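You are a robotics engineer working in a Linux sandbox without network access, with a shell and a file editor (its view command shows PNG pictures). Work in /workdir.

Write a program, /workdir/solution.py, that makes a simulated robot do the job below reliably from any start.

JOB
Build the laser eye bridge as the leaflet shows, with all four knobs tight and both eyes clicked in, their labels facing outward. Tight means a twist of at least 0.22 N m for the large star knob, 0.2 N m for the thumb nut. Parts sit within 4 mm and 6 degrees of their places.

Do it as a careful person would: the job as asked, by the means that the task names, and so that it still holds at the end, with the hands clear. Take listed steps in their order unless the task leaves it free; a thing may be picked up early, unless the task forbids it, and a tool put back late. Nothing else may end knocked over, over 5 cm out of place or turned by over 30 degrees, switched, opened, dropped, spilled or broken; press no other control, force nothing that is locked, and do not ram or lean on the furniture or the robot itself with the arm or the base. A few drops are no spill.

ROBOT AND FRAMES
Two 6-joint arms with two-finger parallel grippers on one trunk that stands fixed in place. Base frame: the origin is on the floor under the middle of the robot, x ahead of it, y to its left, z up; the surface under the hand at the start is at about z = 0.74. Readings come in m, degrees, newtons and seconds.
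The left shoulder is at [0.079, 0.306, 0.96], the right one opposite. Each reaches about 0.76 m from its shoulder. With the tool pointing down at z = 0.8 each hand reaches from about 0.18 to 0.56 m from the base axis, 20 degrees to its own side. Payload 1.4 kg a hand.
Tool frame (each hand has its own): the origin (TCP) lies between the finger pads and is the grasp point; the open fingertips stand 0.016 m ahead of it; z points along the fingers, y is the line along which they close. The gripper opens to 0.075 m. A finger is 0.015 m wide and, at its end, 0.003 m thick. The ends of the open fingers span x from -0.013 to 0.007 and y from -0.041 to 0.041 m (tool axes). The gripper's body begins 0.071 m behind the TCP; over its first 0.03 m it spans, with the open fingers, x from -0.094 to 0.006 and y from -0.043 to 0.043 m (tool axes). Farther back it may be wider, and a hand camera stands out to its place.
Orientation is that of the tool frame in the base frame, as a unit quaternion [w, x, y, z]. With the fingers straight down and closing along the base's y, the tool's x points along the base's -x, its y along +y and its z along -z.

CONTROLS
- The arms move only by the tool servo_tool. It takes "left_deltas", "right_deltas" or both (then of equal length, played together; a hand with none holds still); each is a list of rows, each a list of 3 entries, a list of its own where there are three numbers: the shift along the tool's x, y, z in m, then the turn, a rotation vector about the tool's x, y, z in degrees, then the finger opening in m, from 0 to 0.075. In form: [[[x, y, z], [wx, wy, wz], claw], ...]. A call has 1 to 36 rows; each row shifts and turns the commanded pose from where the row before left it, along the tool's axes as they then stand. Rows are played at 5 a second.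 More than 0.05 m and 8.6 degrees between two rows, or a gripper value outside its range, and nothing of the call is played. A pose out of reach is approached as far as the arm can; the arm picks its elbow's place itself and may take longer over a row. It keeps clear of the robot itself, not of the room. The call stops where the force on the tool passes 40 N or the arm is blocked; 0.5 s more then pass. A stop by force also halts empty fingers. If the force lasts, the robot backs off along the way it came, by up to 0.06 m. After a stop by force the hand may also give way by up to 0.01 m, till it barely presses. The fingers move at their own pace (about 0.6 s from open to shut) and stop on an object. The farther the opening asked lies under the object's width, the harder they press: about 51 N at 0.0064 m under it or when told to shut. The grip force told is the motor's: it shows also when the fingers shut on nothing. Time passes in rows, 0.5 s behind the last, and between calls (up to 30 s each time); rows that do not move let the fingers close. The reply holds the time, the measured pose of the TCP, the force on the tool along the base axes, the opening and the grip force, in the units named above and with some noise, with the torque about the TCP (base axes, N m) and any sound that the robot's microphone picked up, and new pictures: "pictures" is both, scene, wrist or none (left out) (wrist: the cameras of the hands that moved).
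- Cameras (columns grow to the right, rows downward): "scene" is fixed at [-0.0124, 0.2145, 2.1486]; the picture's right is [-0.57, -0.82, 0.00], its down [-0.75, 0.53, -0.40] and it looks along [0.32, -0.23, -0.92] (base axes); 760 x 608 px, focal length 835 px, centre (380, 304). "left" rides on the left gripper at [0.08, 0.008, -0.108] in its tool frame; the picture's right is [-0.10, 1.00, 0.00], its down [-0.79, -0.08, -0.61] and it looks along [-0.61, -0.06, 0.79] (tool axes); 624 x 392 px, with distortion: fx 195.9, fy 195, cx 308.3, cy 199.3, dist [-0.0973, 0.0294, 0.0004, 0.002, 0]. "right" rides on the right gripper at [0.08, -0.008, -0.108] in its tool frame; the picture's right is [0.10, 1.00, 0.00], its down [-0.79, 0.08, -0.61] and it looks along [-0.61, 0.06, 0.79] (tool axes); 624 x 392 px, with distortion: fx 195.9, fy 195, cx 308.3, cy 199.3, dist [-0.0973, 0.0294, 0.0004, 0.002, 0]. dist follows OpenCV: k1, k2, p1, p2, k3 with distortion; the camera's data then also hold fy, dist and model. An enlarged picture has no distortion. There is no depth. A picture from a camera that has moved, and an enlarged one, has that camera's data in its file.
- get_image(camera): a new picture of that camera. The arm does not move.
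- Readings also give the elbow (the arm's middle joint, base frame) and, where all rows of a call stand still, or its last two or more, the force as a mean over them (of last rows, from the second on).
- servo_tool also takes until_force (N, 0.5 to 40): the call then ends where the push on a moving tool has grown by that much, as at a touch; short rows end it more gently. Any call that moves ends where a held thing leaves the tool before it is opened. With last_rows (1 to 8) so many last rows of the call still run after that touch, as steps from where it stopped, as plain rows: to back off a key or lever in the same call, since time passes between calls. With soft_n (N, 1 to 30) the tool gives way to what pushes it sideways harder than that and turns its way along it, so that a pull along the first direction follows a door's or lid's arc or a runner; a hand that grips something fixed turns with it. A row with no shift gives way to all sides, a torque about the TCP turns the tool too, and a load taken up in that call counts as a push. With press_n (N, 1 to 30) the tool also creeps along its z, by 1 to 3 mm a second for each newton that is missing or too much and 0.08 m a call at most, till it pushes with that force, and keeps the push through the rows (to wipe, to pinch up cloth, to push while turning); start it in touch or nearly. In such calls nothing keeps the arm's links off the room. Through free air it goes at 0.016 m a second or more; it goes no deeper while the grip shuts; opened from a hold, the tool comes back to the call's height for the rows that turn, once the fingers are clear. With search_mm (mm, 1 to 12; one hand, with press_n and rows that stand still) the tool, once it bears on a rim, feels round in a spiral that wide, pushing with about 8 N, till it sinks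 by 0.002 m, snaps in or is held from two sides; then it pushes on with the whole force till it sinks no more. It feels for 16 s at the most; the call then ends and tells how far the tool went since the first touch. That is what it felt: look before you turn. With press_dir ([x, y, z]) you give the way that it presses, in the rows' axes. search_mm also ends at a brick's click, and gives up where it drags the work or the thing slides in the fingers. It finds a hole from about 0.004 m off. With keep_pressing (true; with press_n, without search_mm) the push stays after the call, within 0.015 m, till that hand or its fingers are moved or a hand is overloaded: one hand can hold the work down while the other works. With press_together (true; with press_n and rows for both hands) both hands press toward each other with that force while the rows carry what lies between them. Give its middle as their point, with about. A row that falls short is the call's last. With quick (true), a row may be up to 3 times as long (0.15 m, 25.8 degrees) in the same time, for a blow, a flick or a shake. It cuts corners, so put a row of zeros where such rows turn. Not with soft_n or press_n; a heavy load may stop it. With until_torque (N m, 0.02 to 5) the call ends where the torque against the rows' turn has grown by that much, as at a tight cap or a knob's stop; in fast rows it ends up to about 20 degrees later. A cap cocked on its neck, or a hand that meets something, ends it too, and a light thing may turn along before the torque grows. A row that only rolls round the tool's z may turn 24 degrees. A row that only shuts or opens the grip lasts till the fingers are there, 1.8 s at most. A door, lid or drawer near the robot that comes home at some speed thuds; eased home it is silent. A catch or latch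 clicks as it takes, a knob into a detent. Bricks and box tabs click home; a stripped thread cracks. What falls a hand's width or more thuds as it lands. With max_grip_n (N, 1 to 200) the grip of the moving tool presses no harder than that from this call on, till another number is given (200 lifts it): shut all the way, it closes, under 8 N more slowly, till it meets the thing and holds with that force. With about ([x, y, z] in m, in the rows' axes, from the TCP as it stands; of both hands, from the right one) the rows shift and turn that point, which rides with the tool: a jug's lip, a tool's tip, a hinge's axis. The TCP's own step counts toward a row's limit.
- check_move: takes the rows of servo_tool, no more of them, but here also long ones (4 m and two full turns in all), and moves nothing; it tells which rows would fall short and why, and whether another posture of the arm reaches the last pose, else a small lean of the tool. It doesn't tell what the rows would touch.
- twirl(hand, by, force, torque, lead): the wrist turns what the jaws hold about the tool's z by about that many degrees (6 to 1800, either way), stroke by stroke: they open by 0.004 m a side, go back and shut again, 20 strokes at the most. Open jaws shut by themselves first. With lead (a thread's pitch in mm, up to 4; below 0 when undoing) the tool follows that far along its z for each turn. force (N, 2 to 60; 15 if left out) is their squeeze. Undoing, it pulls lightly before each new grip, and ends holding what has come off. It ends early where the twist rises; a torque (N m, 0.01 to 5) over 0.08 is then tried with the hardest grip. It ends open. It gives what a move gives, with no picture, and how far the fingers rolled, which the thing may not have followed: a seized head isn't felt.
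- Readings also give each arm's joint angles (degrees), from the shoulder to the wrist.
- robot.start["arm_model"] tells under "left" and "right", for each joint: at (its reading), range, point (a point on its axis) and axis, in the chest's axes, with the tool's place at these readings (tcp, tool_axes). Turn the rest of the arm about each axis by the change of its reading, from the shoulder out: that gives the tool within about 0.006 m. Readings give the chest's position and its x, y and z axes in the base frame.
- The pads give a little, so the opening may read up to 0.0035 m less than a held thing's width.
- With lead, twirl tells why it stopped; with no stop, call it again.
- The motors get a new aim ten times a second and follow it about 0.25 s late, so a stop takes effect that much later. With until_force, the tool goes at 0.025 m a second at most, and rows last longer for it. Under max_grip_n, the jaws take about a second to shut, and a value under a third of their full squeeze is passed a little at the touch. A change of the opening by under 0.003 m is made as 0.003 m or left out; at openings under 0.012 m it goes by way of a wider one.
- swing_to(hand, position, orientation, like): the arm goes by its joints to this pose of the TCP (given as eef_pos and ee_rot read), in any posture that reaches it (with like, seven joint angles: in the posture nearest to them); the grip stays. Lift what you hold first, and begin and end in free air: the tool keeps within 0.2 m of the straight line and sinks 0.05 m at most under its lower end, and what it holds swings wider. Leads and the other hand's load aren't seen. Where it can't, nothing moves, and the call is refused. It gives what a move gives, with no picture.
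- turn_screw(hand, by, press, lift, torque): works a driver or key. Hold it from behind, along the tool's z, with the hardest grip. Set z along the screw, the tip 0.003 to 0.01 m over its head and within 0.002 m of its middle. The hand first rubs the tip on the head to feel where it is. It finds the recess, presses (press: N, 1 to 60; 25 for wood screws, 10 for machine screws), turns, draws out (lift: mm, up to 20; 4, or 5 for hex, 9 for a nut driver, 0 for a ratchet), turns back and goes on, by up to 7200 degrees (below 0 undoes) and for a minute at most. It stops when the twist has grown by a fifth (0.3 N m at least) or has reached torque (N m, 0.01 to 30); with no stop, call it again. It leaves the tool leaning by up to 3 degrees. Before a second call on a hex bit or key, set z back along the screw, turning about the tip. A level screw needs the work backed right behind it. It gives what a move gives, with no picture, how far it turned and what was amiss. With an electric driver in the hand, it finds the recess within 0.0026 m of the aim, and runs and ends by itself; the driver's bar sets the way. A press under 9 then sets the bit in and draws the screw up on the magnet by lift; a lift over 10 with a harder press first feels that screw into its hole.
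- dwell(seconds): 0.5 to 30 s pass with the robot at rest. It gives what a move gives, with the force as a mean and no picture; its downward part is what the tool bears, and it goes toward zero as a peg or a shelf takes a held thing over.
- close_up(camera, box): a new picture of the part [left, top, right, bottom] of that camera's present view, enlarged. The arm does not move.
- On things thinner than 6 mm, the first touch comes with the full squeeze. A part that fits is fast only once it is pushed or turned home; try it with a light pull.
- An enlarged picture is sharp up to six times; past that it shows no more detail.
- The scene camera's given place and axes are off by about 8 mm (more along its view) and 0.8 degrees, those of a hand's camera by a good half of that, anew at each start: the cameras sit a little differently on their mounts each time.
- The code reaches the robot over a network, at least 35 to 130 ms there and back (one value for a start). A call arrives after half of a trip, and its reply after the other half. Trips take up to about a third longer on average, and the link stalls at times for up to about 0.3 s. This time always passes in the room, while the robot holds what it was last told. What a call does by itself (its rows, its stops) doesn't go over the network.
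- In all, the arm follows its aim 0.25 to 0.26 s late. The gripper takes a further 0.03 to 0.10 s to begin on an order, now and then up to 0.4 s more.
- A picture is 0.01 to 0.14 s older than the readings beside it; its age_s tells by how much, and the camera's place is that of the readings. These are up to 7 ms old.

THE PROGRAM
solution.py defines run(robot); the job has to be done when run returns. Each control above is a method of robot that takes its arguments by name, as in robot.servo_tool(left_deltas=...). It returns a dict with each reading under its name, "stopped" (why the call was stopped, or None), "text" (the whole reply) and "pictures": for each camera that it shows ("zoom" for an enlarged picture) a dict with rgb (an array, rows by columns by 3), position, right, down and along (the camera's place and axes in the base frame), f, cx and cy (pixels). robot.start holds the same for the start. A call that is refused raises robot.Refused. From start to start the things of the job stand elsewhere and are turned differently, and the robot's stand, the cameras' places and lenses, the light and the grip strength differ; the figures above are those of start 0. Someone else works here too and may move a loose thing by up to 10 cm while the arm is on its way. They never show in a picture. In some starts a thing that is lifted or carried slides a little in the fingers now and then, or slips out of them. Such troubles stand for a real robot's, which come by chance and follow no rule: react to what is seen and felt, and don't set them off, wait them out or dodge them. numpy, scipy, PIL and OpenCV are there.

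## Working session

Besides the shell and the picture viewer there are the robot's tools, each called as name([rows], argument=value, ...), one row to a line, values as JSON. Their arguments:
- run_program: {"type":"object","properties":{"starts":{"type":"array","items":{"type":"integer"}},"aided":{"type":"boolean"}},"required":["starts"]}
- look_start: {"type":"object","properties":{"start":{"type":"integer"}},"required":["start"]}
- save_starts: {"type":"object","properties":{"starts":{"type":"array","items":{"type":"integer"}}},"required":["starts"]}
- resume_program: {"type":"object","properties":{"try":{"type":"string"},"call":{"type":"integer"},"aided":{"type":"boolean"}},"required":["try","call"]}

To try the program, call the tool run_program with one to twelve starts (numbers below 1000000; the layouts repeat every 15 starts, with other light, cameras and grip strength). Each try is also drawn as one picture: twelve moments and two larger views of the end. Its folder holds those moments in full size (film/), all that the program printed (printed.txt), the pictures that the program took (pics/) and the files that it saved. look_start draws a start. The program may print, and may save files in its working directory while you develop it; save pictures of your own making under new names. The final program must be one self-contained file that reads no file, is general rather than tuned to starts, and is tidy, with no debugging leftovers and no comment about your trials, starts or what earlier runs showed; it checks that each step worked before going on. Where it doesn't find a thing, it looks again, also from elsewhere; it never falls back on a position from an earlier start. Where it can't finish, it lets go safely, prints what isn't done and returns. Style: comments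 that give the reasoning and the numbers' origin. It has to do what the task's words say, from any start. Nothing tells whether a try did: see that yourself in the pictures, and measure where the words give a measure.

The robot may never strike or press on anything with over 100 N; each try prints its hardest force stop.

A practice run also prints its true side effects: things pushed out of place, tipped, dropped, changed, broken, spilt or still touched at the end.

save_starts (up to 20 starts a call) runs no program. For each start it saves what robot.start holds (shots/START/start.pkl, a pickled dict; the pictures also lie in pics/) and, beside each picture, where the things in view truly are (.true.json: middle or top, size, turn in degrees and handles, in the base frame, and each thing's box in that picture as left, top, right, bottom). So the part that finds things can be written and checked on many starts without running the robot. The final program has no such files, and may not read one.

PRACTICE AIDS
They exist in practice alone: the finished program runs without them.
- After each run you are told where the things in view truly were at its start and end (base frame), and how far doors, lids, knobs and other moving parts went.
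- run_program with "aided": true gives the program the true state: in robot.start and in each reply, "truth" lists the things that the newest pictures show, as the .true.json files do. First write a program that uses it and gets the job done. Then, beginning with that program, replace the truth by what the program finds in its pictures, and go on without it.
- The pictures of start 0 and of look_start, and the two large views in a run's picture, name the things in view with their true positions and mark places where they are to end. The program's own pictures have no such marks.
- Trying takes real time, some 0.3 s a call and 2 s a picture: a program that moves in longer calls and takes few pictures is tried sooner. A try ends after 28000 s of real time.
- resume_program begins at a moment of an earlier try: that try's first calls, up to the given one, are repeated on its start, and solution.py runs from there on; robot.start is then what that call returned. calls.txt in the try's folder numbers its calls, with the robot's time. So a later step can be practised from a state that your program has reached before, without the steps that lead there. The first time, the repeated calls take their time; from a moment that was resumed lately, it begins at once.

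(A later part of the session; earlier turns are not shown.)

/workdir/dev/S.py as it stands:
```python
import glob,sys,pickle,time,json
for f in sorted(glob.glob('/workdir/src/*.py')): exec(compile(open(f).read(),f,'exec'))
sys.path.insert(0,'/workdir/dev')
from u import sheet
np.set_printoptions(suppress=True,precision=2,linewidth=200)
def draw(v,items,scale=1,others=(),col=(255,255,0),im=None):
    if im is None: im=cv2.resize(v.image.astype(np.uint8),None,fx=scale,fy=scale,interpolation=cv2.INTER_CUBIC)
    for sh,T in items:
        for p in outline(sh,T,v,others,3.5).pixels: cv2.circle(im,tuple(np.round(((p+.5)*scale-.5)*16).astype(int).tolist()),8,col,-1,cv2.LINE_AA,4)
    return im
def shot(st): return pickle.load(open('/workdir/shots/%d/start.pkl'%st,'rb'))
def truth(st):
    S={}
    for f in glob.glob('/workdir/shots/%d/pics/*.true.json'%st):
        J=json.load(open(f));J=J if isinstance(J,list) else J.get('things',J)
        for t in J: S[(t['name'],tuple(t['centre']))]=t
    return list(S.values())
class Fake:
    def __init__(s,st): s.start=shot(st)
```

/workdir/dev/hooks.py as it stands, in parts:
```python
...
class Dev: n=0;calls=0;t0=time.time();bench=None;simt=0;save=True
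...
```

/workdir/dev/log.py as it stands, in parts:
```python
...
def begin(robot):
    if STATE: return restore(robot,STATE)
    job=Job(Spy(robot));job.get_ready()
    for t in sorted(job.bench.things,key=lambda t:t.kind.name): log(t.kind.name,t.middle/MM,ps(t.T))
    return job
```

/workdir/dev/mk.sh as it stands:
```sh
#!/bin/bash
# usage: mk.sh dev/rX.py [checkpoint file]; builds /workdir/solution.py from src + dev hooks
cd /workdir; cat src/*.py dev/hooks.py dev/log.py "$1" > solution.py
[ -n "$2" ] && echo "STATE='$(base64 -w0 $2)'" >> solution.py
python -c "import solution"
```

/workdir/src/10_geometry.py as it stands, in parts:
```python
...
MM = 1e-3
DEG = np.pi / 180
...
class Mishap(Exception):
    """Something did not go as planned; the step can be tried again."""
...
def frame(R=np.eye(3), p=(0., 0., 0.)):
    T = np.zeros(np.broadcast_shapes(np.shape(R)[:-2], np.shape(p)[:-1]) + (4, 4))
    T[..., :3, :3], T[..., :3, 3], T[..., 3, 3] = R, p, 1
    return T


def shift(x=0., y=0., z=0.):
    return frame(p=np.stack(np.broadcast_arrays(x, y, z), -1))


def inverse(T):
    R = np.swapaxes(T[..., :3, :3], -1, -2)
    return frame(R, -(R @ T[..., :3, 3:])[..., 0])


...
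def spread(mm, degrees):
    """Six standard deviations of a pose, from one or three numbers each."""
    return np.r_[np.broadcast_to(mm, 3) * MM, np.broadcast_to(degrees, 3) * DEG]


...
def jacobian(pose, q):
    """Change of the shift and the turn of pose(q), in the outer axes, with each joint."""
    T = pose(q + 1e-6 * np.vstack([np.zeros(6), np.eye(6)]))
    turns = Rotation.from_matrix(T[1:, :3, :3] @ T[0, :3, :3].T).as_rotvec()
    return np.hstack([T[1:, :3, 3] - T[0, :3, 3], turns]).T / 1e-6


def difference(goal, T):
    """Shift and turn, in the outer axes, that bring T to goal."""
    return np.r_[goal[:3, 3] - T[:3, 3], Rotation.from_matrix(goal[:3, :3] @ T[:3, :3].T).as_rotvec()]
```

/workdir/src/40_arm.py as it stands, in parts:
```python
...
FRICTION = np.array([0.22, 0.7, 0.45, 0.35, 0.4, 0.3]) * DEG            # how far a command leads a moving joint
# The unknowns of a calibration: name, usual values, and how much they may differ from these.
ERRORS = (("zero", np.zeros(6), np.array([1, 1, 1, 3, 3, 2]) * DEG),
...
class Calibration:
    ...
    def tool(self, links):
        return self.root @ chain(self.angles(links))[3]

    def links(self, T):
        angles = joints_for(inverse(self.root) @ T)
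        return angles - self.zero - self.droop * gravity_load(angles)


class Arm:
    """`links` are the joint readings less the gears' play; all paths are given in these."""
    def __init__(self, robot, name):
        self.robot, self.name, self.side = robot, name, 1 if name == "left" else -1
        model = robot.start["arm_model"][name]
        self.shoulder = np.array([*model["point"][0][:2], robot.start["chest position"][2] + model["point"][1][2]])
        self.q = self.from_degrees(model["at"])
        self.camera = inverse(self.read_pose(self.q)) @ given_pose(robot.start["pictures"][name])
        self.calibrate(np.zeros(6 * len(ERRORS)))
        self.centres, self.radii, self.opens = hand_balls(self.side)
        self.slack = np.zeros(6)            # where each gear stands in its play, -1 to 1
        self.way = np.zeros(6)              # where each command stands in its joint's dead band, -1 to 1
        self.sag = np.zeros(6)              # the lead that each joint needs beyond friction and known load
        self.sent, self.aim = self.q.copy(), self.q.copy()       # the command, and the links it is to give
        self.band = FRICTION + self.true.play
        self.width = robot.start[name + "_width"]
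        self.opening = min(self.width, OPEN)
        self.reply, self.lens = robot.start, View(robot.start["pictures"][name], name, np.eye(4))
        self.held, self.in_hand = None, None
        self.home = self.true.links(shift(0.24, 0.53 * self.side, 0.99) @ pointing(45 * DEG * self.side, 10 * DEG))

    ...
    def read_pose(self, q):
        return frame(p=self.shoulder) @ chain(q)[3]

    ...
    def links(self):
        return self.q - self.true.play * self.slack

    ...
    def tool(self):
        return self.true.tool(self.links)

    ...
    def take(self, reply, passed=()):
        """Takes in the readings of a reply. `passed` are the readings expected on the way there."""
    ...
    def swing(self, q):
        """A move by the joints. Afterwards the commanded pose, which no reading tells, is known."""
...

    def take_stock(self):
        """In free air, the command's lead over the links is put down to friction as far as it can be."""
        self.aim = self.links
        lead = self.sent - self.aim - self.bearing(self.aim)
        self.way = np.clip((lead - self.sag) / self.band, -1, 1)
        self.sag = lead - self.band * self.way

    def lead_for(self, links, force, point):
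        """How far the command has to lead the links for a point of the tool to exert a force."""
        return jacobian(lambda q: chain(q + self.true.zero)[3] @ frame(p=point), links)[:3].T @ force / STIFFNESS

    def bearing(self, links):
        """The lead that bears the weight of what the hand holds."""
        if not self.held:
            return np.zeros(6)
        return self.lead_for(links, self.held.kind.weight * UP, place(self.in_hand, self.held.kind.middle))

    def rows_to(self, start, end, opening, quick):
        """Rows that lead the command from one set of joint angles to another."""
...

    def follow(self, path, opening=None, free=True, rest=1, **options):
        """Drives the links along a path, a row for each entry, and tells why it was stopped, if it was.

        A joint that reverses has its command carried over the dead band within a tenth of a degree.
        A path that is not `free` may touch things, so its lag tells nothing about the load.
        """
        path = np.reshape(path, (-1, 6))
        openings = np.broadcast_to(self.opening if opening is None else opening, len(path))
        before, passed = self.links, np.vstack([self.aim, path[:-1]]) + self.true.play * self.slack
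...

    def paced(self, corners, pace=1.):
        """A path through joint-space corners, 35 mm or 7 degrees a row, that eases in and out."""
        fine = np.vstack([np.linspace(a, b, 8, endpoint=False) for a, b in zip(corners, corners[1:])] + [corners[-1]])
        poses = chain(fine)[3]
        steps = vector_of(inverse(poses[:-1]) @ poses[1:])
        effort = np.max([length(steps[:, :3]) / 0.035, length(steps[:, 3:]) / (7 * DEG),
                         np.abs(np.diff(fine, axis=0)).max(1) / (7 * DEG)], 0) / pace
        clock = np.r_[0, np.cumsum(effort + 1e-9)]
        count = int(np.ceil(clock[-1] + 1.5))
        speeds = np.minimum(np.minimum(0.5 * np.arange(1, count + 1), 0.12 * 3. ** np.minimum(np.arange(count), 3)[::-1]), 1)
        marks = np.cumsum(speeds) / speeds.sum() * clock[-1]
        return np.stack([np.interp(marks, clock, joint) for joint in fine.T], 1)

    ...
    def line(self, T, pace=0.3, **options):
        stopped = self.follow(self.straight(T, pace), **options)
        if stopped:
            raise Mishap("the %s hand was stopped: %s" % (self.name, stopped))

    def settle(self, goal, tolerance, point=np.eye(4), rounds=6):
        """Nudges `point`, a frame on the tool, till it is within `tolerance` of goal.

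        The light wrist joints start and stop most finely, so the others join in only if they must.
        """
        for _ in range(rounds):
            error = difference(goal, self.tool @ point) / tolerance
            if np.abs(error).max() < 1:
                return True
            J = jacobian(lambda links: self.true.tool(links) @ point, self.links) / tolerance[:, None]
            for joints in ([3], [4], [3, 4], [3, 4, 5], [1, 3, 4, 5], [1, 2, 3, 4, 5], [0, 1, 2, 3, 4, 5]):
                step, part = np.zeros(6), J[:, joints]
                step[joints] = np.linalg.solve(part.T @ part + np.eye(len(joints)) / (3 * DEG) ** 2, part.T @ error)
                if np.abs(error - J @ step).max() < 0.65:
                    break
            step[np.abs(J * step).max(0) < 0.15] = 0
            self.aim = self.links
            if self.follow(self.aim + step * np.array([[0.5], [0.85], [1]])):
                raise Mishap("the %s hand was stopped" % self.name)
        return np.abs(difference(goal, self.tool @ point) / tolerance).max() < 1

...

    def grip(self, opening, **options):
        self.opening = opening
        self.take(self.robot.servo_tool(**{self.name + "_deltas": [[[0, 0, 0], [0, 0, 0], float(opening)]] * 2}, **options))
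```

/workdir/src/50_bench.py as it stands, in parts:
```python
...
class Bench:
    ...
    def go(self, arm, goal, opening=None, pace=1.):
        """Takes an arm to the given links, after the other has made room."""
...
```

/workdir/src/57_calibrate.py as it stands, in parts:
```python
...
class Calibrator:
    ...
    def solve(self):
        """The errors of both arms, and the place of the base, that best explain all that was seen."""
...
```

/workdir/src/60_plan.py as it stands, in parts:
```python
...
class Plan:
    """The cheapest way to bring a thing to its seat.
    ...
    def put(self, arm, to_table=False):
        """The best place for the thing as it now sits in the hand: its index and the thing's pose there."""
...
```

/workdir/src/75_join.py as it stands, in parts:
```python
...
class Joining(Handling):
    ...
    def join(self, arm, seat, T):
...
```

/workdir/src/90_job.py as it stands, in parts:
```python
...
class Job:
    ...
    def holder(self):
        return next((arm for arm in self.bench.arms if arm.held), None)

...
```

View /workdir/leaf.png

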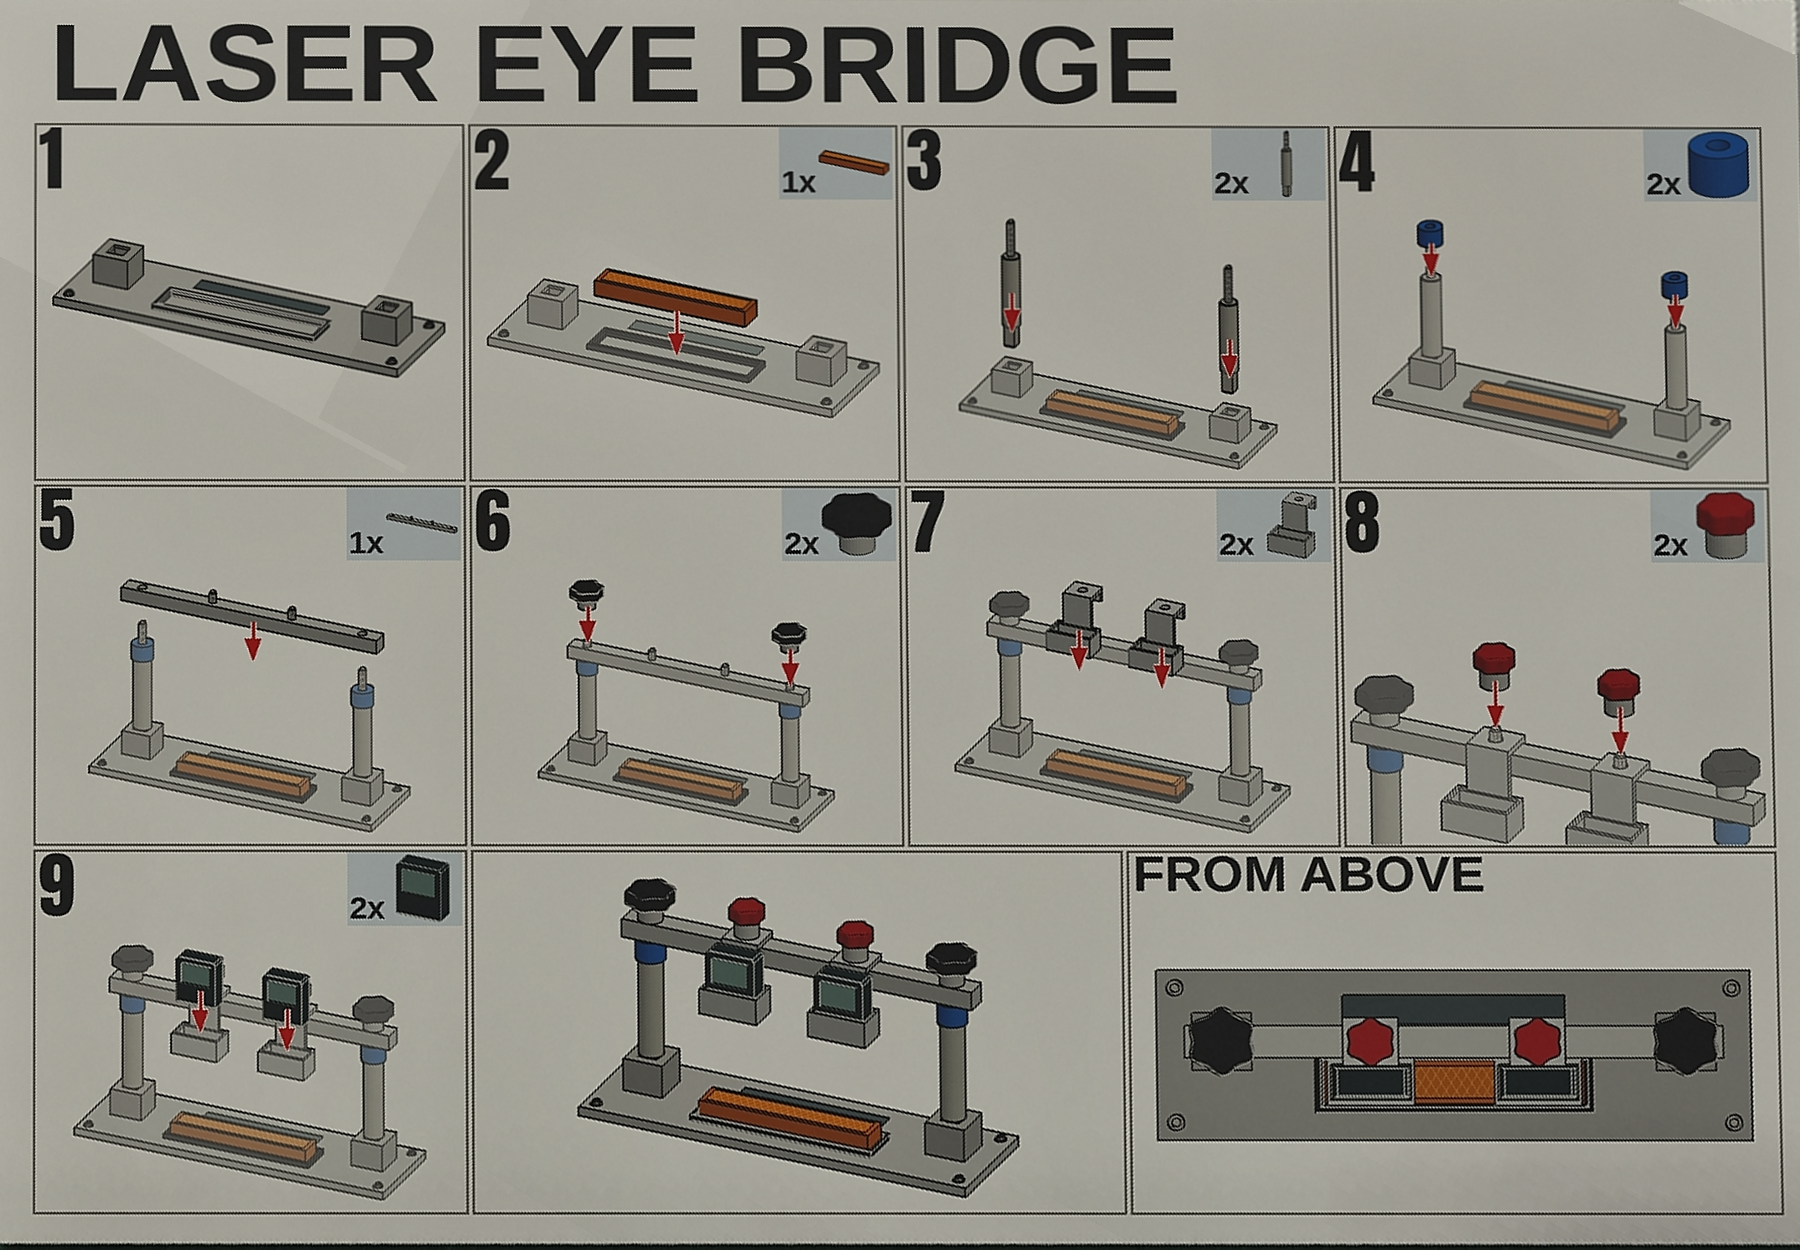

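View /workdir/start0/pics/000_scene.png

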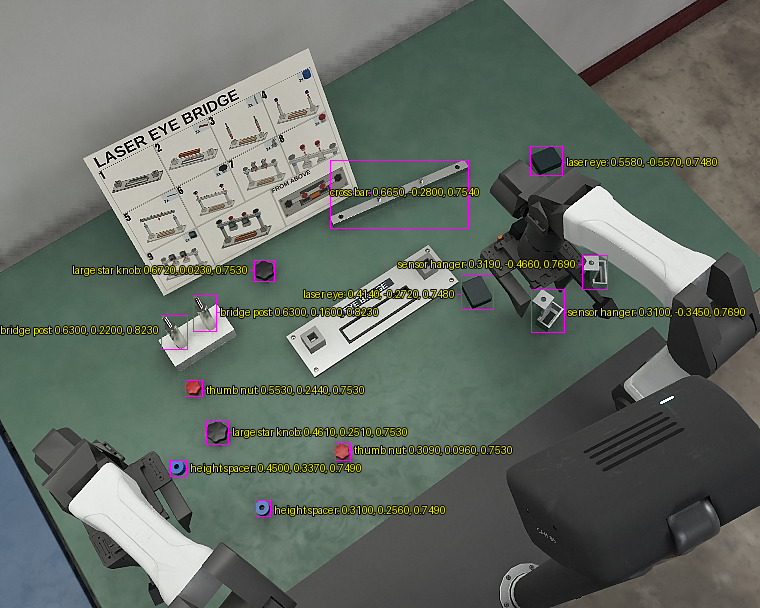

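```bash
cd /workdir && cat dev/r5.py dev/r6.py; ls runs; ls runs/013_start0 | head -30; head -c 3000 runs/013_start0/printed.txt; cat dev/m14.py
```

```text
def run(robot):
    job=begin(robot);b=job.bench;arm=job.holder();seat=job.seats[1]
    i,T=Plan(b,arm.held,seat).put(arm);arm.sag*=0
    G=shift(z=.05)@T
    data=[]
    @wrap(Arm,'follow')
    def _(f,self,path,*a,**k):
        l0=self.links;w0=self.way.copy();path=np.reshape(path,(-1,6));r=f(self,path,*a,**k)
        print('  step',(path[-1]-l0)/DEG,'got',(self.links-l0)/DEG,'lead-bear',(self.sent-self.links-self.bearing(self.links))/DEG,'sag',self.sag/DEG,ds(difference(Dev.goal,self.tool@self.in_hand))[:18]);return r
    Dev.goal=G
    b.go(arm,arm.true.links(G@inverse(arm.in_hand)));print(arm.bearing(arm.links)/DEG)
    rng=np.random.default_rng(1)
    for k in range(7):
        Dev.goal=goal=frame(p=rng.normal(0,5,3)*MM)@G
        arm.line(goal@inverse(arm.in_hand),.2)
        arm.settle(goal,spread([.6,.6,1.2],1.2),arm.in_hand)
def run(robot):
    job=begin(robot);b=job.bench;arm=b.arms[1];R=robot;D=[]
    def rows(qs):
        rr=[]
        for q in qs: rr+=arm.rows_to(arm.sent,q,arm.opening,False);arm.sent=q.copy()
        arm.take(R.servo_tool(right_deltas=rr))
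    A=np.array([-20,50,40,35,0,0])*DEG
    for d in ([0,.02,-.02,-.15,0,0],[0,-.02,.02,.15,0,0],[0,.1,-.2,.1,0,0],[0,-.1,.2,-.1,0,0],[0,.08,-.02,.02,0,0],[0,0,0,0,.15,0]):
        d=np.array(d)*DEG;arm.swing(A-np.sign(d)*4*DEG);rows(np.linspace(arm.sent,A,5)[1:]);q0=arm.q.copy();out=[]
        for k in range(22):
            rows([arm.sent+d]);out.append((arm.q-arm.sent)/DEG)
        D.append((d,out));print(d/DEG)
        for j in np.flatnonzero(d if d[4]==0 else [1,0,0,0,1,1]): print('  J%d'%(j+1),' '.join('%5.2f'%o[j] for o in out))
    pickle.dump(D,open('data.pkl','wb'))
001_start0
003_start0
004_start0
005_start10
005_start8
006_start0
006_start10
006_start3
007_start0
007_start10
008_start0
009_start0
009_start7
010_start0
011_start0
012_start0
013_start0
calls.txt
data.pkl
film
film.png
pics
printed.txt
solution.py
[ 0.    0.02 -0.02 -0.15  0.    0.  ]
  J2 -0.23 -0.17  0.12 -0.09 -0.05  0.09  0.06 -0.20 -0.09 -0.02 -0.04 -0.28 -0.16 -0.19 -0.12 -0.23 -0.21 -0.15  0.05 -0.08  0.06  0.03
  J3 -0.27 -0.40 -1.24  0.46  0.40 -0.65 -0.64  0.75  0.59 -0.10 -0.08  0.50  0.38  0.39  0.11  0.63  0.67  0.19 -0.41 -0.49 -0.88 -0.86
  J4  0.58  0.78  0.87 -0.21 -0.03  0.73  0.88 -0.59 -0.33  0.12  0.27 -0.43 -0.13  0.02  0.27 -0.58 -0.43  0.13  0.65  0.69  1.05  1.21
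[ 0.   -0.02  0.02  0.15  0.    0.  ]
  J2  0.92  0.80  0.87  0.57  0.66  0.21  0.40  0.46  0.40  0.34  0.50  0.52  0.43  0.47  0.49  0.33  0.34  0.35  0.27  0.50  0.42  0.39
  J3 -0.23  0.01 -0.08  0.47  0.36  1.27  0.75  0.26  0.39  0.59 -0.43 -0.46  0.05 -0.07 -0.09  0.80  0.73  0.71  0.89 -0.49 -0.32  0.17
  J4  0.04 -0.23 -0.27 -0.56 -0.59 -1.00 -0.54 -0.19 -0.44 -0.66  0.45  0.30 -0.22  0.11 -0.03 -0.49 -0.57 -0.72 -0.96  0.41  0.15 -0.22
[ 0.   0.1 -0.2  0.1  0.   0. ]
  J2 -0.74 -0.76 -0.87 -0.97 -1.07 -0.68 -0.79 -0.89 -0.99 -0.95 -1.05 -0.73 -0.82 -0.69 -0.79 -0.89 -0.99 -0.82 -0.67 -0.71 -0.81 -0.91
  J3  0.41  0.53  0.73  0.93  1.13  0.33  0.52  0.72  0.92  0.88  1.08  0.30  0.50  0.30  0.50  0.70  0.90  0.70  0.18  0.36  0.56  0.76
  J4 -0.26 -0.38 -0.47 -0.57 -0.67 -0.28 -0.39 -0.49 -0.59 -0.68 -0.78 -0.27 -0.39 -0.30 -0.40 -0.50 -0.60 -0.58 -0.23 -0.34 -0.44 -0.54
[ 0.  -0.1  0.2 -0.1  0.   0. ]
  J2  0.98  1.08  1.18  1.09  1.28  1.38  1.48  1.58  0.99  1.09  0.87  0.98  1.08  1.03  1.13  1.23  1.33  1.43  1.26  1.26  1.36  1.46
  J3 -0.52 -0.72 -0.92 -0.62 -0.90 -1.10 -1.30 -1.50 -0.23 -0.51 -0.10 -0.29 -0.49 -0.18 -0.38 -0.58 -0.78 -0.98 -0.70 -0.69 -0.89 -1.09
  J4  0.50  0.60  0.70  0.58  0.71  0.81  0.91  1.01  0.46  0.59  0.33  0.43  0.53  0.31  0.41  0.51  0.61  0.71  0.62  0.63  0.73  0.83
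[ 0.    0.08 -0.02  0.02  0.    0.  ]
  J2 -0.62 -0.72 -0.85 -0.95 -1.09 -1.19 -0.77 -0.92 -0.94 -0.90 -0.96 -1.09 -1.15 -1.24 -0.51 -0.26 -0.44 -0.52 -0.70 -0.78 -0.86 -0.74
  J3  0.20  0.25  0.38  0.46  0.93  1.61  0.53  0.68  0.89  0.79  0.83  1.14  1.15  1.17 -0.10 -0.48 -0.34 -0.25  0.07  0.52  0.54  0.64
  J4 -0.13 -0.16 -0.24 -0.30 -0.57 -1.03 -0.34 -0.43 -0.56 -0.50 -0.52 -0.72 -0.77 -0.78  0.31  0.36  0.25  0.21 -0.01 -0.27 -0.29 -0.35
[0.   0.   0.   0.   0.15 0.  ]
  J1  0.05  0.03  0.05  0.02  0.06  0.07  0.09  0.14  0.02  0.06  0.08  0.08  0.05  0.08  0.07  0.08  0.08  0.09  0.09  0.08  0.08  0.06
  J5 -0.46 -0.61 -0.53 -0.51 -0.46 -0.39 -0.37 -0.41 -0.57 -0.44 -0.34 -0.29 -0.46 -0.40 -0.33 -0.48 -0.45 -0.50 -0.45 -0.39 -0.37 -0.30
  J6 -0.11 -0.11 -0.11 -0.10 -0.07 -0.12 -0.08 -0.09 -0.08 -0.09 -0.07 -0.11 -0.11 -0.09 -0.09 -0.09 -0.07 -0.09 -0.07 -0.07 -0.09 -0.10
from m7 import *
def eye2(a=40,b=16,h=50,c=2):
    s=Shape();o=lambda x:np.array([[x,b/2,c],[x,b/2,h-c],[x,b/2-c,h],[x,-b/2+c,h],[x,-b/2,h-c],[x,-b/2,c],[x,-b/2+c,0],[x,b/2-c,0]])
    s.loft([o(-a/2),o(a/2)],tint=DARK,crease=.3);return s
I=go('eye',eye2,0,range(159,168,2),[.419,-.272,.7475],['a','b','c'],range(0,180,10),frame(rx(90*D))@frame(p=[0,0,-.025]))
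L,Bp=cal(10)
I+=[L[i]['rgb'] for i in(52,53,55)]
import json
for st in(2,7,12):
    p=pickle.load(open('/workdir/shots/%d/start.pkl'%st,'rb'))['pictures'];I.append(p['left']['rgb'][::-1,::-1])
sheet(I,3,(624,392))
p=pickle.load(open('/workdir/shots/0/start.pkl','rb'));print({k:(v if k not in('pictures',) else 0) for k,v in p.items() if k not in('text','arm_model')})
for st in range(15):
    p=pickle.load(open('/workdir/shots/%d/start.pkl'%st,'rb'));print(st,p['left_eef_pos'],p['right_eef_pos'],p['left_ee_rot'],p['pictures']['scene']['position'],p['pictures']['scene']['rgb'].shape,p['pictures']['left']['rgb'].shape,round(p['pictures']['left']['f']),p['pictures']['right']['rgb'].shape)
```

```bash
cd /workdir && tail -n 40 dev/t10.py dev/t11.py dev/t12.py; head -20 runs/013_start0/calls.txt | cut -c1-300; tail -3 runs/013_start0/calls.txt | cut -c1-400
```

```text
==> dev/t10.py <==
exec(open('/workdir/dev/S.py').read())
D=pickle.load(open('/workdir/runs/012_start0/data.pkl','rb'))
pose=lambda q:chain(q)[3]
segs=[D[15:61],D[76:]]
Js=[jacobian(pose,s[0]['sent']) for s in segs]
def sim(seed,lam,w,tp,tr,N,extra,band,bs=1,show=False):
    errs=[]
    for seg,J in zip(segs,Js):
        W=np.diag([1,1,1,w,w,w]);A=W@J;G=A.T@np.linalg.inv(A@A.T+lam**2*np.eye(6))@W
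        aim=seg[0]['sent'].copy()
        for p,d in zip(seg,seg[1:]):
            q=p['q'].copy();bear=d['bear']*bs
            for t in [(p['sent']+d['sent'])/2]+[d['sent']]*(2*d['rows']-1+extra):
                a=(aim if seed==0 else q).copy()
                for it in range(N):
                    e=J@(t-a)
                    if e[:3]@e[:3]<tp*tp and e[3:]@e[3:]<tr*tr: break
                    a+=G@e
                aim=a
                tq=np.clip(q,aim-bear-band,aim-bear+band);q=q+.6*(tq-q)
            errs.append((d['q']-tq)/DEG)
    return np.array(errs)
band=np.array([.22,.7,.4,.25,.25,.25])*DEG
e=sim(0,1e-4,1,1e-6,1e-6,3,0,band);print('exact',np.sqrt((e[:45]**2).mean(0)),np.sqrt((e[45:]**2).mean(0)))
rng=np.random.default_rng(int(sys.argv[1]));res=[];t0=time.time()
while time.time()-t0<100:
    p=(rng.integers(2),rng.choice([.003,.01,.02,.03,.05,.1]),rng.choice([.1,.2,.3,.5,1]),rng.choice([.1,.5,1,1.5,2,3,4])*MM,rng.choice([.002,.005,.01,.015,.02,.03]),rng.choice([1,3,10,40]),rng.choice([0,5]))
    e=sim(*p,band);res.append((np.sqrt((e**2).mean()),p,np.sqrt((e**2).mean(0))))
res.sort(key=lambda r:r[0]);print(len(res))
for r in res[:8]+[r for r in res if r[1][0]!=res[0][1][0]][:3]: print('%.3f'%r[0],[float(x) for x in r[1]],r[2])

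==> dev/t11.py <==
exec(open('/workdir/dev/S.py').read())
D=pickle.load(open('/workdir/runs/012_start0/data.pkl','rb'))
pose=lambda q:chain(q)[3]
for sl in (slice(0,61),slice(61,None)):
    W=np.array([np.r_[d['F'],d['M']] for d in D[sl]]);L=np.array([(d['sent']-d['q'])*STIFFNESS for d in D[sl]]);J=jacobian(pose,D[sl][5]['q'])
    print('W mean',W.mean(0),'sd',W.std(0));X=np.c_[L,np.ones(len(L))]
    c=np.linalg.lstsq(X,W,rcond=None)[0];print(c.T,(W-X@c).std(0));print('full inverse\n',-np.linalg.inv(J.T))

==> dev/t12.py <==
exec(open('/workdir/dev/S.py').read())
D=pickle.load(open('/workdir/runs/013_start0/data.pkl','rb'))
A=np.array([-20,50,40,35,0,0])*DEG;S=frame(p=Arm(Fake(0),'right').shoulder)
for k in (0,5):
    d,o=D[k];o=np.array(o)
    for j in range(6): print('J%d'%(j+1),' '.join('%5.2f'%v for v in o[:,j]))
    print()
band=np.array([.15,.6,.3,.22,.3,.25])*DEG
rng=np.random.default_rng(0)
for d,o in D:
    sent=A+np.arange(1,23)[:,None]*d;q=sent+np.array(o)*DEG;T=S@chain(sent)[3]
    def sc(T2):
        aim=joints_for(inverse(S)@T2);e=(q[1:]-np.clip(q[:-1],aim[1:]-band,aim[1:]+band))/DEG;return np.sqrt((e[:,1:4]**2).mean())
    out=['%.2f'%sc(T)]
    for s in (1*MM,2*MM):
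        for qd in (3,6):
            R=Rotation.from_quat(np.round(Rotation.from_matrix(T[:,:3,:3]).as_quat(),qd)).as_matrix()
            r=min((sc(frame(R,np.round((T[:,:3,3]+ph)/s)*s-ph*k)),tuple((ph/MM).round(1)),k) for ph in rng.uniform(-.5,.5,(300,3))*s for k in (0,1));out.append('%.2f %s'%(r[0],np.array(r[1])))
    print(out)
1 1.2 s swing_to
2 2.6 s swing_to
3 2.6 s get_image
4 2.8 s close_up
5 4.4 s servo_tool
6 4.5 s close_up
7 5.8 s servo_tool
8 5.8 s close_up
9 11.1 s servo_tool
10 11.1 s close_up
11 14.3 s servo_tool
12 14.3 s close_up
13 17.7 s servo_tool
14 17.7 s close_up
15 20.9 s servo_tool
16 21.0 s close_up
17 24.1 s servo_tool
18 24.1 s close_up
19 27.5 s servo_tool
20 27.5 s close_up
253 295.8 s servo_tool
254 296.6 s servo_tool
255 297.3 s servo_tool
```

```bash
cd /workdir && cat > dev/r7.py <<'EOF'
def run(robot):
    job=begin(robot);b=job.bench;arm=b.arms[1];R=robot;D=[]
    def sw(q):
        T=arm.read_pose(q);x,y,z,w=Rotation.from_matrix(T[:3,:3]).as_quat()
        a=q/DEG*np.array([-arm.side,1,1,1,-arm.side,-arm.side])
        r=R.swing_to(hand=arm.name,position=T[:3,3].tolist(),orientation=[w,x,y,z],like=[a[0],a[1],0,a[2],a[3],90+a[4],a[5]])
        arm.take(r);arm.sent=q.copy();return r
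    A=np.array([-20,50,40,35,0,0])*DEG
    for d in ([0,.02,-.02,-.15,0,0],[0,.1,-.2,.1,0,0],[0,0,0,0,.15,0]):
        d=np.array(d)*DEG;sw(A-np.sign(d)*4*DEG);r=sw(A);print(r['text'][:300]);out=[]
        for k in range(18):
            r=sw(arm.sent+d);out.append((arm.q-arm.sent)/DEG)
        print(d/DEG,r['time_s'])
        for j in np.flatnonzero(d if d[4]==0 else [1,0,0,0,1,1]): print('  J%d'%(j+1),' '.join('%5.2f'%o[j] for o in out))
EOF
dev/mk.sh dev/r7.py runs/010_start0/ck0068.bin
```

```text
(no output)
```

resume_program(try="010_start0", call=68)

```text
start 0: the program ran to its end; ended at 175 s after 60 calls; force stops 0; side effects: none; picture: runs/014_start0/film.png
truly, at the start (base frame, m): cross bar middle [0.665, -0.28, 0.754], turned -100.0 degrees; bridge post middle [0.63, 0.22, 0.823], turned -90.0 degrees; height spacer middle [0.45, 0.337, 0.749], turned -55.0 degrees; sensor hanger middle [0.31, -0.345, 0.769], turned -74.0 degrees; bridge post middle [0.63, 0.16, 0.823], turned -90.0 degrees; height spacer middle [0.31, 0.256, 0.749], turned -21.0 degrees; sensor hanger middle [0.319, -0.466, 0.769], turned -38.0 degrees; reflector strip middle [0.45, -0.437, 0.748], turned -104.0 degrees; large star knob middle [0.672, 0.023, 0.753], turned 63.0 degrees; thumb nut middle [0.553, 0.244, 0.753], turned -95.0 degrees; laser eye middle [0.558, -0.557, 0.748], turned -10.0 degrees; large star knob middle [0.461, 0.251, 0.753], turned 108.0 degrees; thumb nut middle [0.309, 0.096, 0.753], turned -121.0 degrees; laser eye middle [0.414, -0.272, 0.748], turned -101.0 degrees
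truly, at the end (base frame, m): cross bar middle [0.665, -0.28, 0.754], turned -100.0 degrees; bridge post middle [0.63, 0.22, 0.823], turned -90.0 degrees; height spacer middle [0.45, 0.337, 0.749], turned -55.0 degrees; sensor hanger middle [0.31, -0.345, 0.769], turned -74.0 degrees; bridge post middle [0.63, 0.16, 0.823], turned -90.0 degrees; height spacer middle [0.31, 0.256, 0.749], turned -21.0 degrees; sensor hanger middle [0.319, -0.466, 0.769], turned -38.0 degrees; reflector strip middle [0.45, -0.437, 0.748], turned -104.0 degrees; large star knob middle [0.672, 0.023, 0.753], turned 63.0 degrees; thumb nut middle [0.553, 0.244, 0.753], turned -95.0 degrees; laser eye middle [0.558, -0.557, 0.748], turned -10.0 degrees; large star knob middle [0.461, 0.251, 0.753], turned 108.0 degrees; thumb nut middle [0.309, 0.096, 0.753], turned -121.0 degrees; laser eye middle [0.414, -0.272, 0.748], turned -101.0 degrees
time_s: 131.0
left_eef_pos: [0.2394, 0.5296, 0.9909]
left_ee_rot: [0.082, -0.382, 0.92, 0.034]
left_contact_force: [2.0, 1.2, -0.1]
left_moment: [-0.01, 0.01, 0.05]
left_width: 0.0749
left_finger_force: 0.1
left_joint angles: [-51.7, 4.4, 0.0, 96.7, 68.9, 88.8, -6.5]
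left_elbow: [0.085, 0.331, 1.222
[ 0.    0.02 -0.02 -0.15  0.    0.  ] 144.5
  J2 -0.46 -0.58 -0.54 -0.48 -0.52 -0.45  0.03 -0.30 -0.22 -0.17  0.09 -0.10 -0.13 -0.02 -0.02 -0.12 -0.05 -0.13
  J3 -0.07  0.23  0.09 -0.14  0.31  0.20 -1.08  0.65  0.49  0.09 -0.87 -0.01  0.01 -0.45 -0.51 -0.37 -0.16 -0.07
  J4  0.29 -0.09  0.18  0.38 -0.34 -0.09  0.75 -0.57 -0.31  0.08  0.66 -0.17 -0.02  0.48  0.56  0.43  0.35  0.45
time_s: 146.1
left_eef_pos: [0.2394, 0.5296, 0.9909]
left_ee_rot: [0.082, -0.382, 0.92, 0.034]
left_contact_force: [2.6, 2.1, 1.0]
left_moment: [0.03, 0.05, 0.05]
left_width: 0.0749
left_finger_force: 0.0
left_joint angles: [-51.7, 4.4, 0.0, 96.7, 68.9, 88.8, -6.5]
left_elbow: [0.085, 0.331, 1.2229]
[ 0.   0.1 -0.2  0.1  0.   0. ] 159.7
  J2 -1.03 -1.13 -1.23 -1.33 -0.94 -0.96 -1.06 -1.16 -1.26 -0.64 -0.72 -0.82 -0.92 -0.64 -0.77 -0.87 -0.97 -1.07
  J3  0.31  0.51  0.71  0.91  0.68  0.79  0.99  1.19  1.39  0.28  0.48  0.68  0.88  0.38  0.61  0.81  1.01  1.21
  J4 -0.48 -0.58 -0.68 -0.78 -0.51 -0.58 -0.68 -0.78 -0.88 -0.49 -0.60 -0.70 -0.80 -0.40 -0.51 -0.61 -0.71 -0.81
time_s: 161.2
left_eef_pos: [0.2394, 0.5296, 0.9909]
left_ee_rot: [0.082, -0.382, 0.92, 0.034]
left_contact_force: [2.4, 1.9, 1.0]
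left_moment: [-0.02, 0.05, 0.04]
left_width: 0.0749
left_finger_force: 0.0
left_joint angles: [-51.7, 4.4, 0.0, 96.7, 68.9, 88.8, -6.5]
left_elbow: [0.085, 0.331, 1.2229
[0.   0.   0.   0.   0.15 0.  ] 174.8
  J1  0.12  0.10  0.08  0.12  0.12  0.12  0.11  0.10  0.11  0.11  0.09  0.16  0.16  0.10  0.11  0.09  0.16  0.16
  J5 -0.45 -0.60 -0.75 -0.09 -0.24 -0.39 -0.55 -0.63 -0.44 -0.58 -0.74 -0.00 -0.15 -0.39 -0.47 -0.69  0.06 -0.09
  J6 -0.02 -0.02 -0.03  0.02  0.02  0.02  0.02  0.02 -0.11 -0.12 -0.13 -0.11 -0.11 -0.13 -0.12 -0.13 -0.08 -0.08
```

```bash
cd /workdir && python - <<'EOF'
import re
s=open('src/40_arm.py').read()
a=s.index('    def follow(self');b=s.index('    def paced(')
s=s[:a]+'''    def follow(self, path, opening=None, free=True, rest=1, push=0., **options):
        """Drives the links along a path, a row for each entry, and tells why it was stopped, if it was.

        The command of a moving joint is at the front edge of its dead band, that of a resting joint
        in the middle, where the robot's own rounding of the pose does not stir it. `push` is a further
        lead. A path that is not `free` may touch things, so its lag tells nothing about the joints.
        """
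        path = np.reshape(path, (-1, 6))
        openings = np.broadcast_to(self.opening if opening is None else opening, len(path))
        before, passed = self.links, np.vstack([self.aim, path[:-1]])
        ways = np.sign(path - passed) * (np.abs(path - passed) > 0.003 * DEG)
        rows = []
        for links, way, more, self.opening in zip(path, ways, np.broadcast_to(push, path.shape), openings):
            command = links + self.band * way + self.bearing(links) + self.sag + more
            rows += self.rows_to(self.sent, command, self.opening, options.get("quick"))
            self.sent, self.aim = command, links
        rows += [[[0, 0, 0], [0, 0, 0], float(self.opening)]] * rest
        for first in range(0, len(rows), 36):
            reply = self.robot.servo_tool(**{self.name + "_deltas": rows[first:first + 36]}, **options)
            if reply["stopped"]:
                self.take(reply)
                self.sent, self.aim = self.q.copy(), self.links         # as the robot has put it
                return reply["stopped"]
        self.take(reply, passed + self.true.play * self.slack)
        if free:
            if np.abs(self.aim - self.links).max() > 8 * DEG:
                self.swing(self.q)
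                return "it fell short of its aim"
            self.learn(ways[-1], np.abs(self.links - before) > 0.04 * DEG)

    def learn(self, way, moved):
        """Corrects the leads by the lag of the joints that were to move; more so where one has stuck."""
        lag = (self.aim - self.links) * np.abs(way)
        self.sag = self.sag + lag * np.where(moved, GAIN[0], GAIN[1])
        self.band = np.clip(self.band + GAIN[2] * lag * way, 0.4 * FRICTION, 2.5 * FRICTION)
        self.take_stock()

'''+s[b:]
a=s.index('    def take_stock(self');b=s.index('    def lead_for(')
s=s[:a]+'''    def take_stock(self):
        """In free air, a lead of the command that friction cannot explain has to be sag."""
        self.aim = self.links
        lead = self.sent - self.aim - self.bearing(self.aim)
        self.sag = np.clip(self.sag, lead - 1.5 * self.band, lead + 1.5 * self.band)

'''+s[b:]
a=s.index('    def settle(self');b=s.index('    def grip(')
s=s[:a]+'''    def settle(self, goal, tolerance, point=np.eye(4), rounds=10):
        """Nudges `point`, a frame on the tool, till it is within `tolerance` of goal.

        Every joint that moves may stop a little off, so as few as will do are used.
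        """
        for _ in range(rounds):
            error = difference(goal, self.tool @ point) / tolerance
            if np.abs(error).max() < 1:
                return True
            J = jacobian(lambda links: self.true.tool(links) @ point, self.links) / tolerance[:, None]
            parts = J * TEAMS[:, None]
            across = np.swapaxes(parts, 1, 2)
            steps = np.linalg.solve(across @ parts + np.eye(6) / (3 * DEG) ** 2, across @ error[:, None])[..., 0]
            expected = (error - steps @ J.T) ** 2 + TEAMS @ (J * SCATTER).T ** 2
            self.nudge(steps[(expected ** 2).sum(1).argmin()])
        return np.abs(difference(goal, self.tool @ point) / tolerance).max() < 1

    def nudge(self, step, shares=(0, 1), **options):
        self.aim = self.links
        stopped = self.follow(self.aim + np.outer(shares, step), **options)
        if stopped:
            raise Mishap("the %s hand was stopped: %s" % (self.name, stopped))

    def relax(self):
        """Takes the command back to where the links are, so that the hand pushes on nothing."""
        self.nudge(np.zeros(6), [0], free=False)

'''+s[b:]
s=s.replace("        self.way = np.zeros(6)              # where each command stands in its joint's dead band, -1 to 1\n","")
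s=s.replace("# The unknowns of a calibration","""SCATTER = np.array([0.08, 0.12, 0.2, 0.15, 0.12, 0.12]) * DEG           # how far off a nudged joint stops
TEAMS = np.array(list(itertools.product((0, 1), repeat=6)))[1:]         # all choices of joints
GAIN = [0.3, 0.8, 0.08]
# The unknowns of a calibration""")
open('src/40_arm.py','w').write(s)
EOF
cat > dev/r7.py <<'EOF'
def run(robot):
    job=begin(robot);b=job.bench;arm=job.holder();Dev.v=0
    rng=np.random.default_rng(1);nud=Arm.nudge;N=[]
    def nudge(self,step,shares=None,**k):
        l0=self.links;nud(self,step,Dev.sh,**k);N.append((step,self.links-l0,Dev.sh))
        print('      step',step/DEG,'got',(self.links-l0)/DEG,'sag',self.sag/DEG,'band',self.band/DEG,file=F)
    Arm.nudge=nudge;F=open('detail.txt','w')
    for seat in (job.seats[2],job.seats[1]):
        i,T=Plan(b,arm.held,seat).put(arm);G=shift(z=.05)@T
        b.go(arm,arm.true.links(G@inverse(arm.in_hand)));print('posture',arm.links/DEG)
        for Dev.sh in ((0,1),(1,)):
            out=[]
            for k in range(7):
                goal=frame(p=rng.normal(0,5,3)*MM)@G
                arm.line(goal@inverse(arm.in_hand),.2);c=Dev.calls
                r=arm.settle(goal,spread([.6,.6,1.2],1.2),arm.in_hand);out.append((Dev.calls-c,bool(r)));print('--',file=F)
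            print('RESULT',Dev.sh,out)
    pickle.dump(N,open('data.pkl','wb'))
EOF
dev/mk.sh dev/r7.py runs/010_start0/ck0111.bin
```

```text
(no output)
```

resume_program(try="010_start0", call=111)

```text
start 0: the program crashed; ended at 294 s after 88 calls; force stops 0; side effects: bridge post is still touched; picture: runs/015_start0/film.png
truly, at the start (base frame, m): cross bar middle [0.665, -0.28, 0.754], turned -100.0 degrees; bridge post middle [0.63, 0.22, 0.823], turned -90.0 degrees; height spacer middle [0.45, 0.337, 0.749], turned -55.0 degrees; sensor hanger middle [0.31, -0.345, 0.769], turned -74.0 degrees; bridge post middle [0.63, 0.16, 0.823], turned -90.0 degrees; height spacer middle [0.31, 0.256, 0.749], turned -21.0 degrees; sensor hanger middle [0.319, -0.466, 0.769], turned -38.0 degrees; reflector strip middle [0.45, -0.437, 0.748], turned -104.0 degrees; large star knob middle [0.672, 0.023, 0.753], turned 63.0 degrees; thumb nut middle [0.553, 0.244, 0.753], turned -95.0 degrees; laser eye middle [0.558, -0.557, 0.748], turned -10.0 degrees; large star knob middle [0.461, 0.251, 0.753], turned 108.0 degrees; thumb nut middle [0.309, 0.096, 0.753], turned -121.0 degrees; laser eye middle [0.414, -0.272, 0.748], turned -101.0 degrees
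truly, at the end (base frame, m): cross bar middle [0.665, -0.28, 0.754], turned -100.0 degrees; bridge post middle [0.499, -0.221, 0.871], turned -90.0 degrees; height spacer middle [0.45, 0.337, 0.749], turned -55.0 degrees; sensor hanger middle [0.31, -0.345, 0.769], turned -74.0 degrees; bridge post middle [0.63, 0.16, 0.823], turned -90.0 degrees; height spacer middle [0.31, 0.256, 0.749], turned -21.0 degrees; sensor hanger middle [0.319, -0.466, 0.769], turned -38.0 degrees; reflector strip middle [0.482, -0.1, 0.756], turned 90.0 degrees; large star knob middle [0.672, 0.023, 0.753], turned 63.0 degrees; thumb nut middle [0.553, 0.244, 0.753], turned -95.0 degrees; laser eye middle [0.558, -0.557, 0.748], turned -10.0 degrees; large star knob middle [0.461, 0.251, 0.753], turned 108.0 degrees; laser eye middle [0.414, -0.272, 0.748], turned -101.0 degrees; leaflet middle [0.827, -0.016, 0.873], turned -94.0 degrees
0.11 0.07 -0.12] F [3.9, -1.2, -3.5] sag [ 0.01 -0.17 -0.09  0.06  0.05 -0.05]
[259 c174 91s]    settle [0.35 -0.68 -0.18 | -0.11 0.07 -0.12] -> [0.42 -0.04 -0.34 | 0.31 -0.18 -0.78] True 2
[261 c175 93s]    line  err [-0.92 0.78 -0.06 | 0.10 0.17 0.03] F [-4.1, 1.4, -2.2] sag [ 0.02 -0.22 -0.06  0.13  0.05  0.01]
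[262 c176 94s]    settle [-1.19 0.94 -0.08 | 0.10 0.17 0.03] -> [0.57 -0.10 1.16 | -0.11 -0.18 0.02] True 1
RESULT (1,) [(4, True), (5, True), (3, True), (0, True), (2, True), (2, True), (1, True)]
posture [-52.41  66.95  33.23  24.53  -9.64  -8.65]
[267 c178 101s]    line  err [-0.66 -0.01 -1.59 | 0.21 0.33 -0.02] F [-4.7, 7.8, -2.1] sag [ 0.   -0.02 -0.74  0.7   0.08 -0.02]
[279 c188 115s]    settle [-1.18 0.33 -1.63 | 0.21 0.33 -0.02] -> [3.75 -5.84 12.17 | -1.73 -0.78 0.74] False 10
[281 c189 117s]    line  err [1.41 -3.24 8.66 | -0.79 -0.47 -0.03] F [4.0, -3.6, -4.0] sag [-0.01 -0.68  0.44 -0.19  0.08 -0.01]
[282 c190 118s]    settle [2.16 -4.50 8.73 | -0.79 -0.47 -0.03] -> [0.12 0.49 -1.04 | 0.60 0.03 -0.25] True 1
[283 c191 120s]    line  err [-0.33 2.05 -5.12 | 0.79 0.26 -0.08] F [0.1, 0.1, -0.5] sag [ 0.   -0.58  0.5  -0.02  0.06  0.11]
[288 c195 125s]    settle [-0.75 3.30 -5.19 | 0.79 0.26 -0.08] -> [-0.37 0.46 -0.62 | -0.12 0.29 0.58] True 4
[290 c196 127s]    line  err [1.03 -1.66 6.96 | -0.88 -0.41 -0.12] F [2.1, -1.8, -4.1] sag [ 0.02 -0.45  0.53 -0.33  0.14  0.04]
[293 c199 130s]    settle [1.67 -3.06 7.03 | -0.88 -0.41 -0.12] -> [0.17 0.46 1.09 | 0.11 -0.16 -0.41] True 3
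Traceback (most recent call last):
  File "solution.py", line 2064, in run
    arm.line(goal@inverse(arm.in_hand),.2);c=Dev.calls
    ~~~~~~~~^^^^^^^^^^^^^^^^^^^^^^^^^^^^^^
  File "solution.py", line 1981, in <lambda>
    h=lambda *a,**k:g(f,*a,**k)
                    ~^^^^^^^^^^
  File "solution.py", line 2020, in _
    r=f(self,T,*a,**k);log('   line',k.get('free',''),'err',ds(difference(T,self.tool)),'F',self.reply[self.name+'_contact_force'],'sag',self.sag/DEG);return r
  File "solution.py", line 1002, in line
    stopped = self.follow(self.straight(T, pace), **options)
                          ~~~~~~~~~~~~~^^^^^^^^^
  File "solution.py", line 998, in straight
    raise Mishap("a pose is out of reach")
<run_path>.Mishap: a pose is out of reach
```

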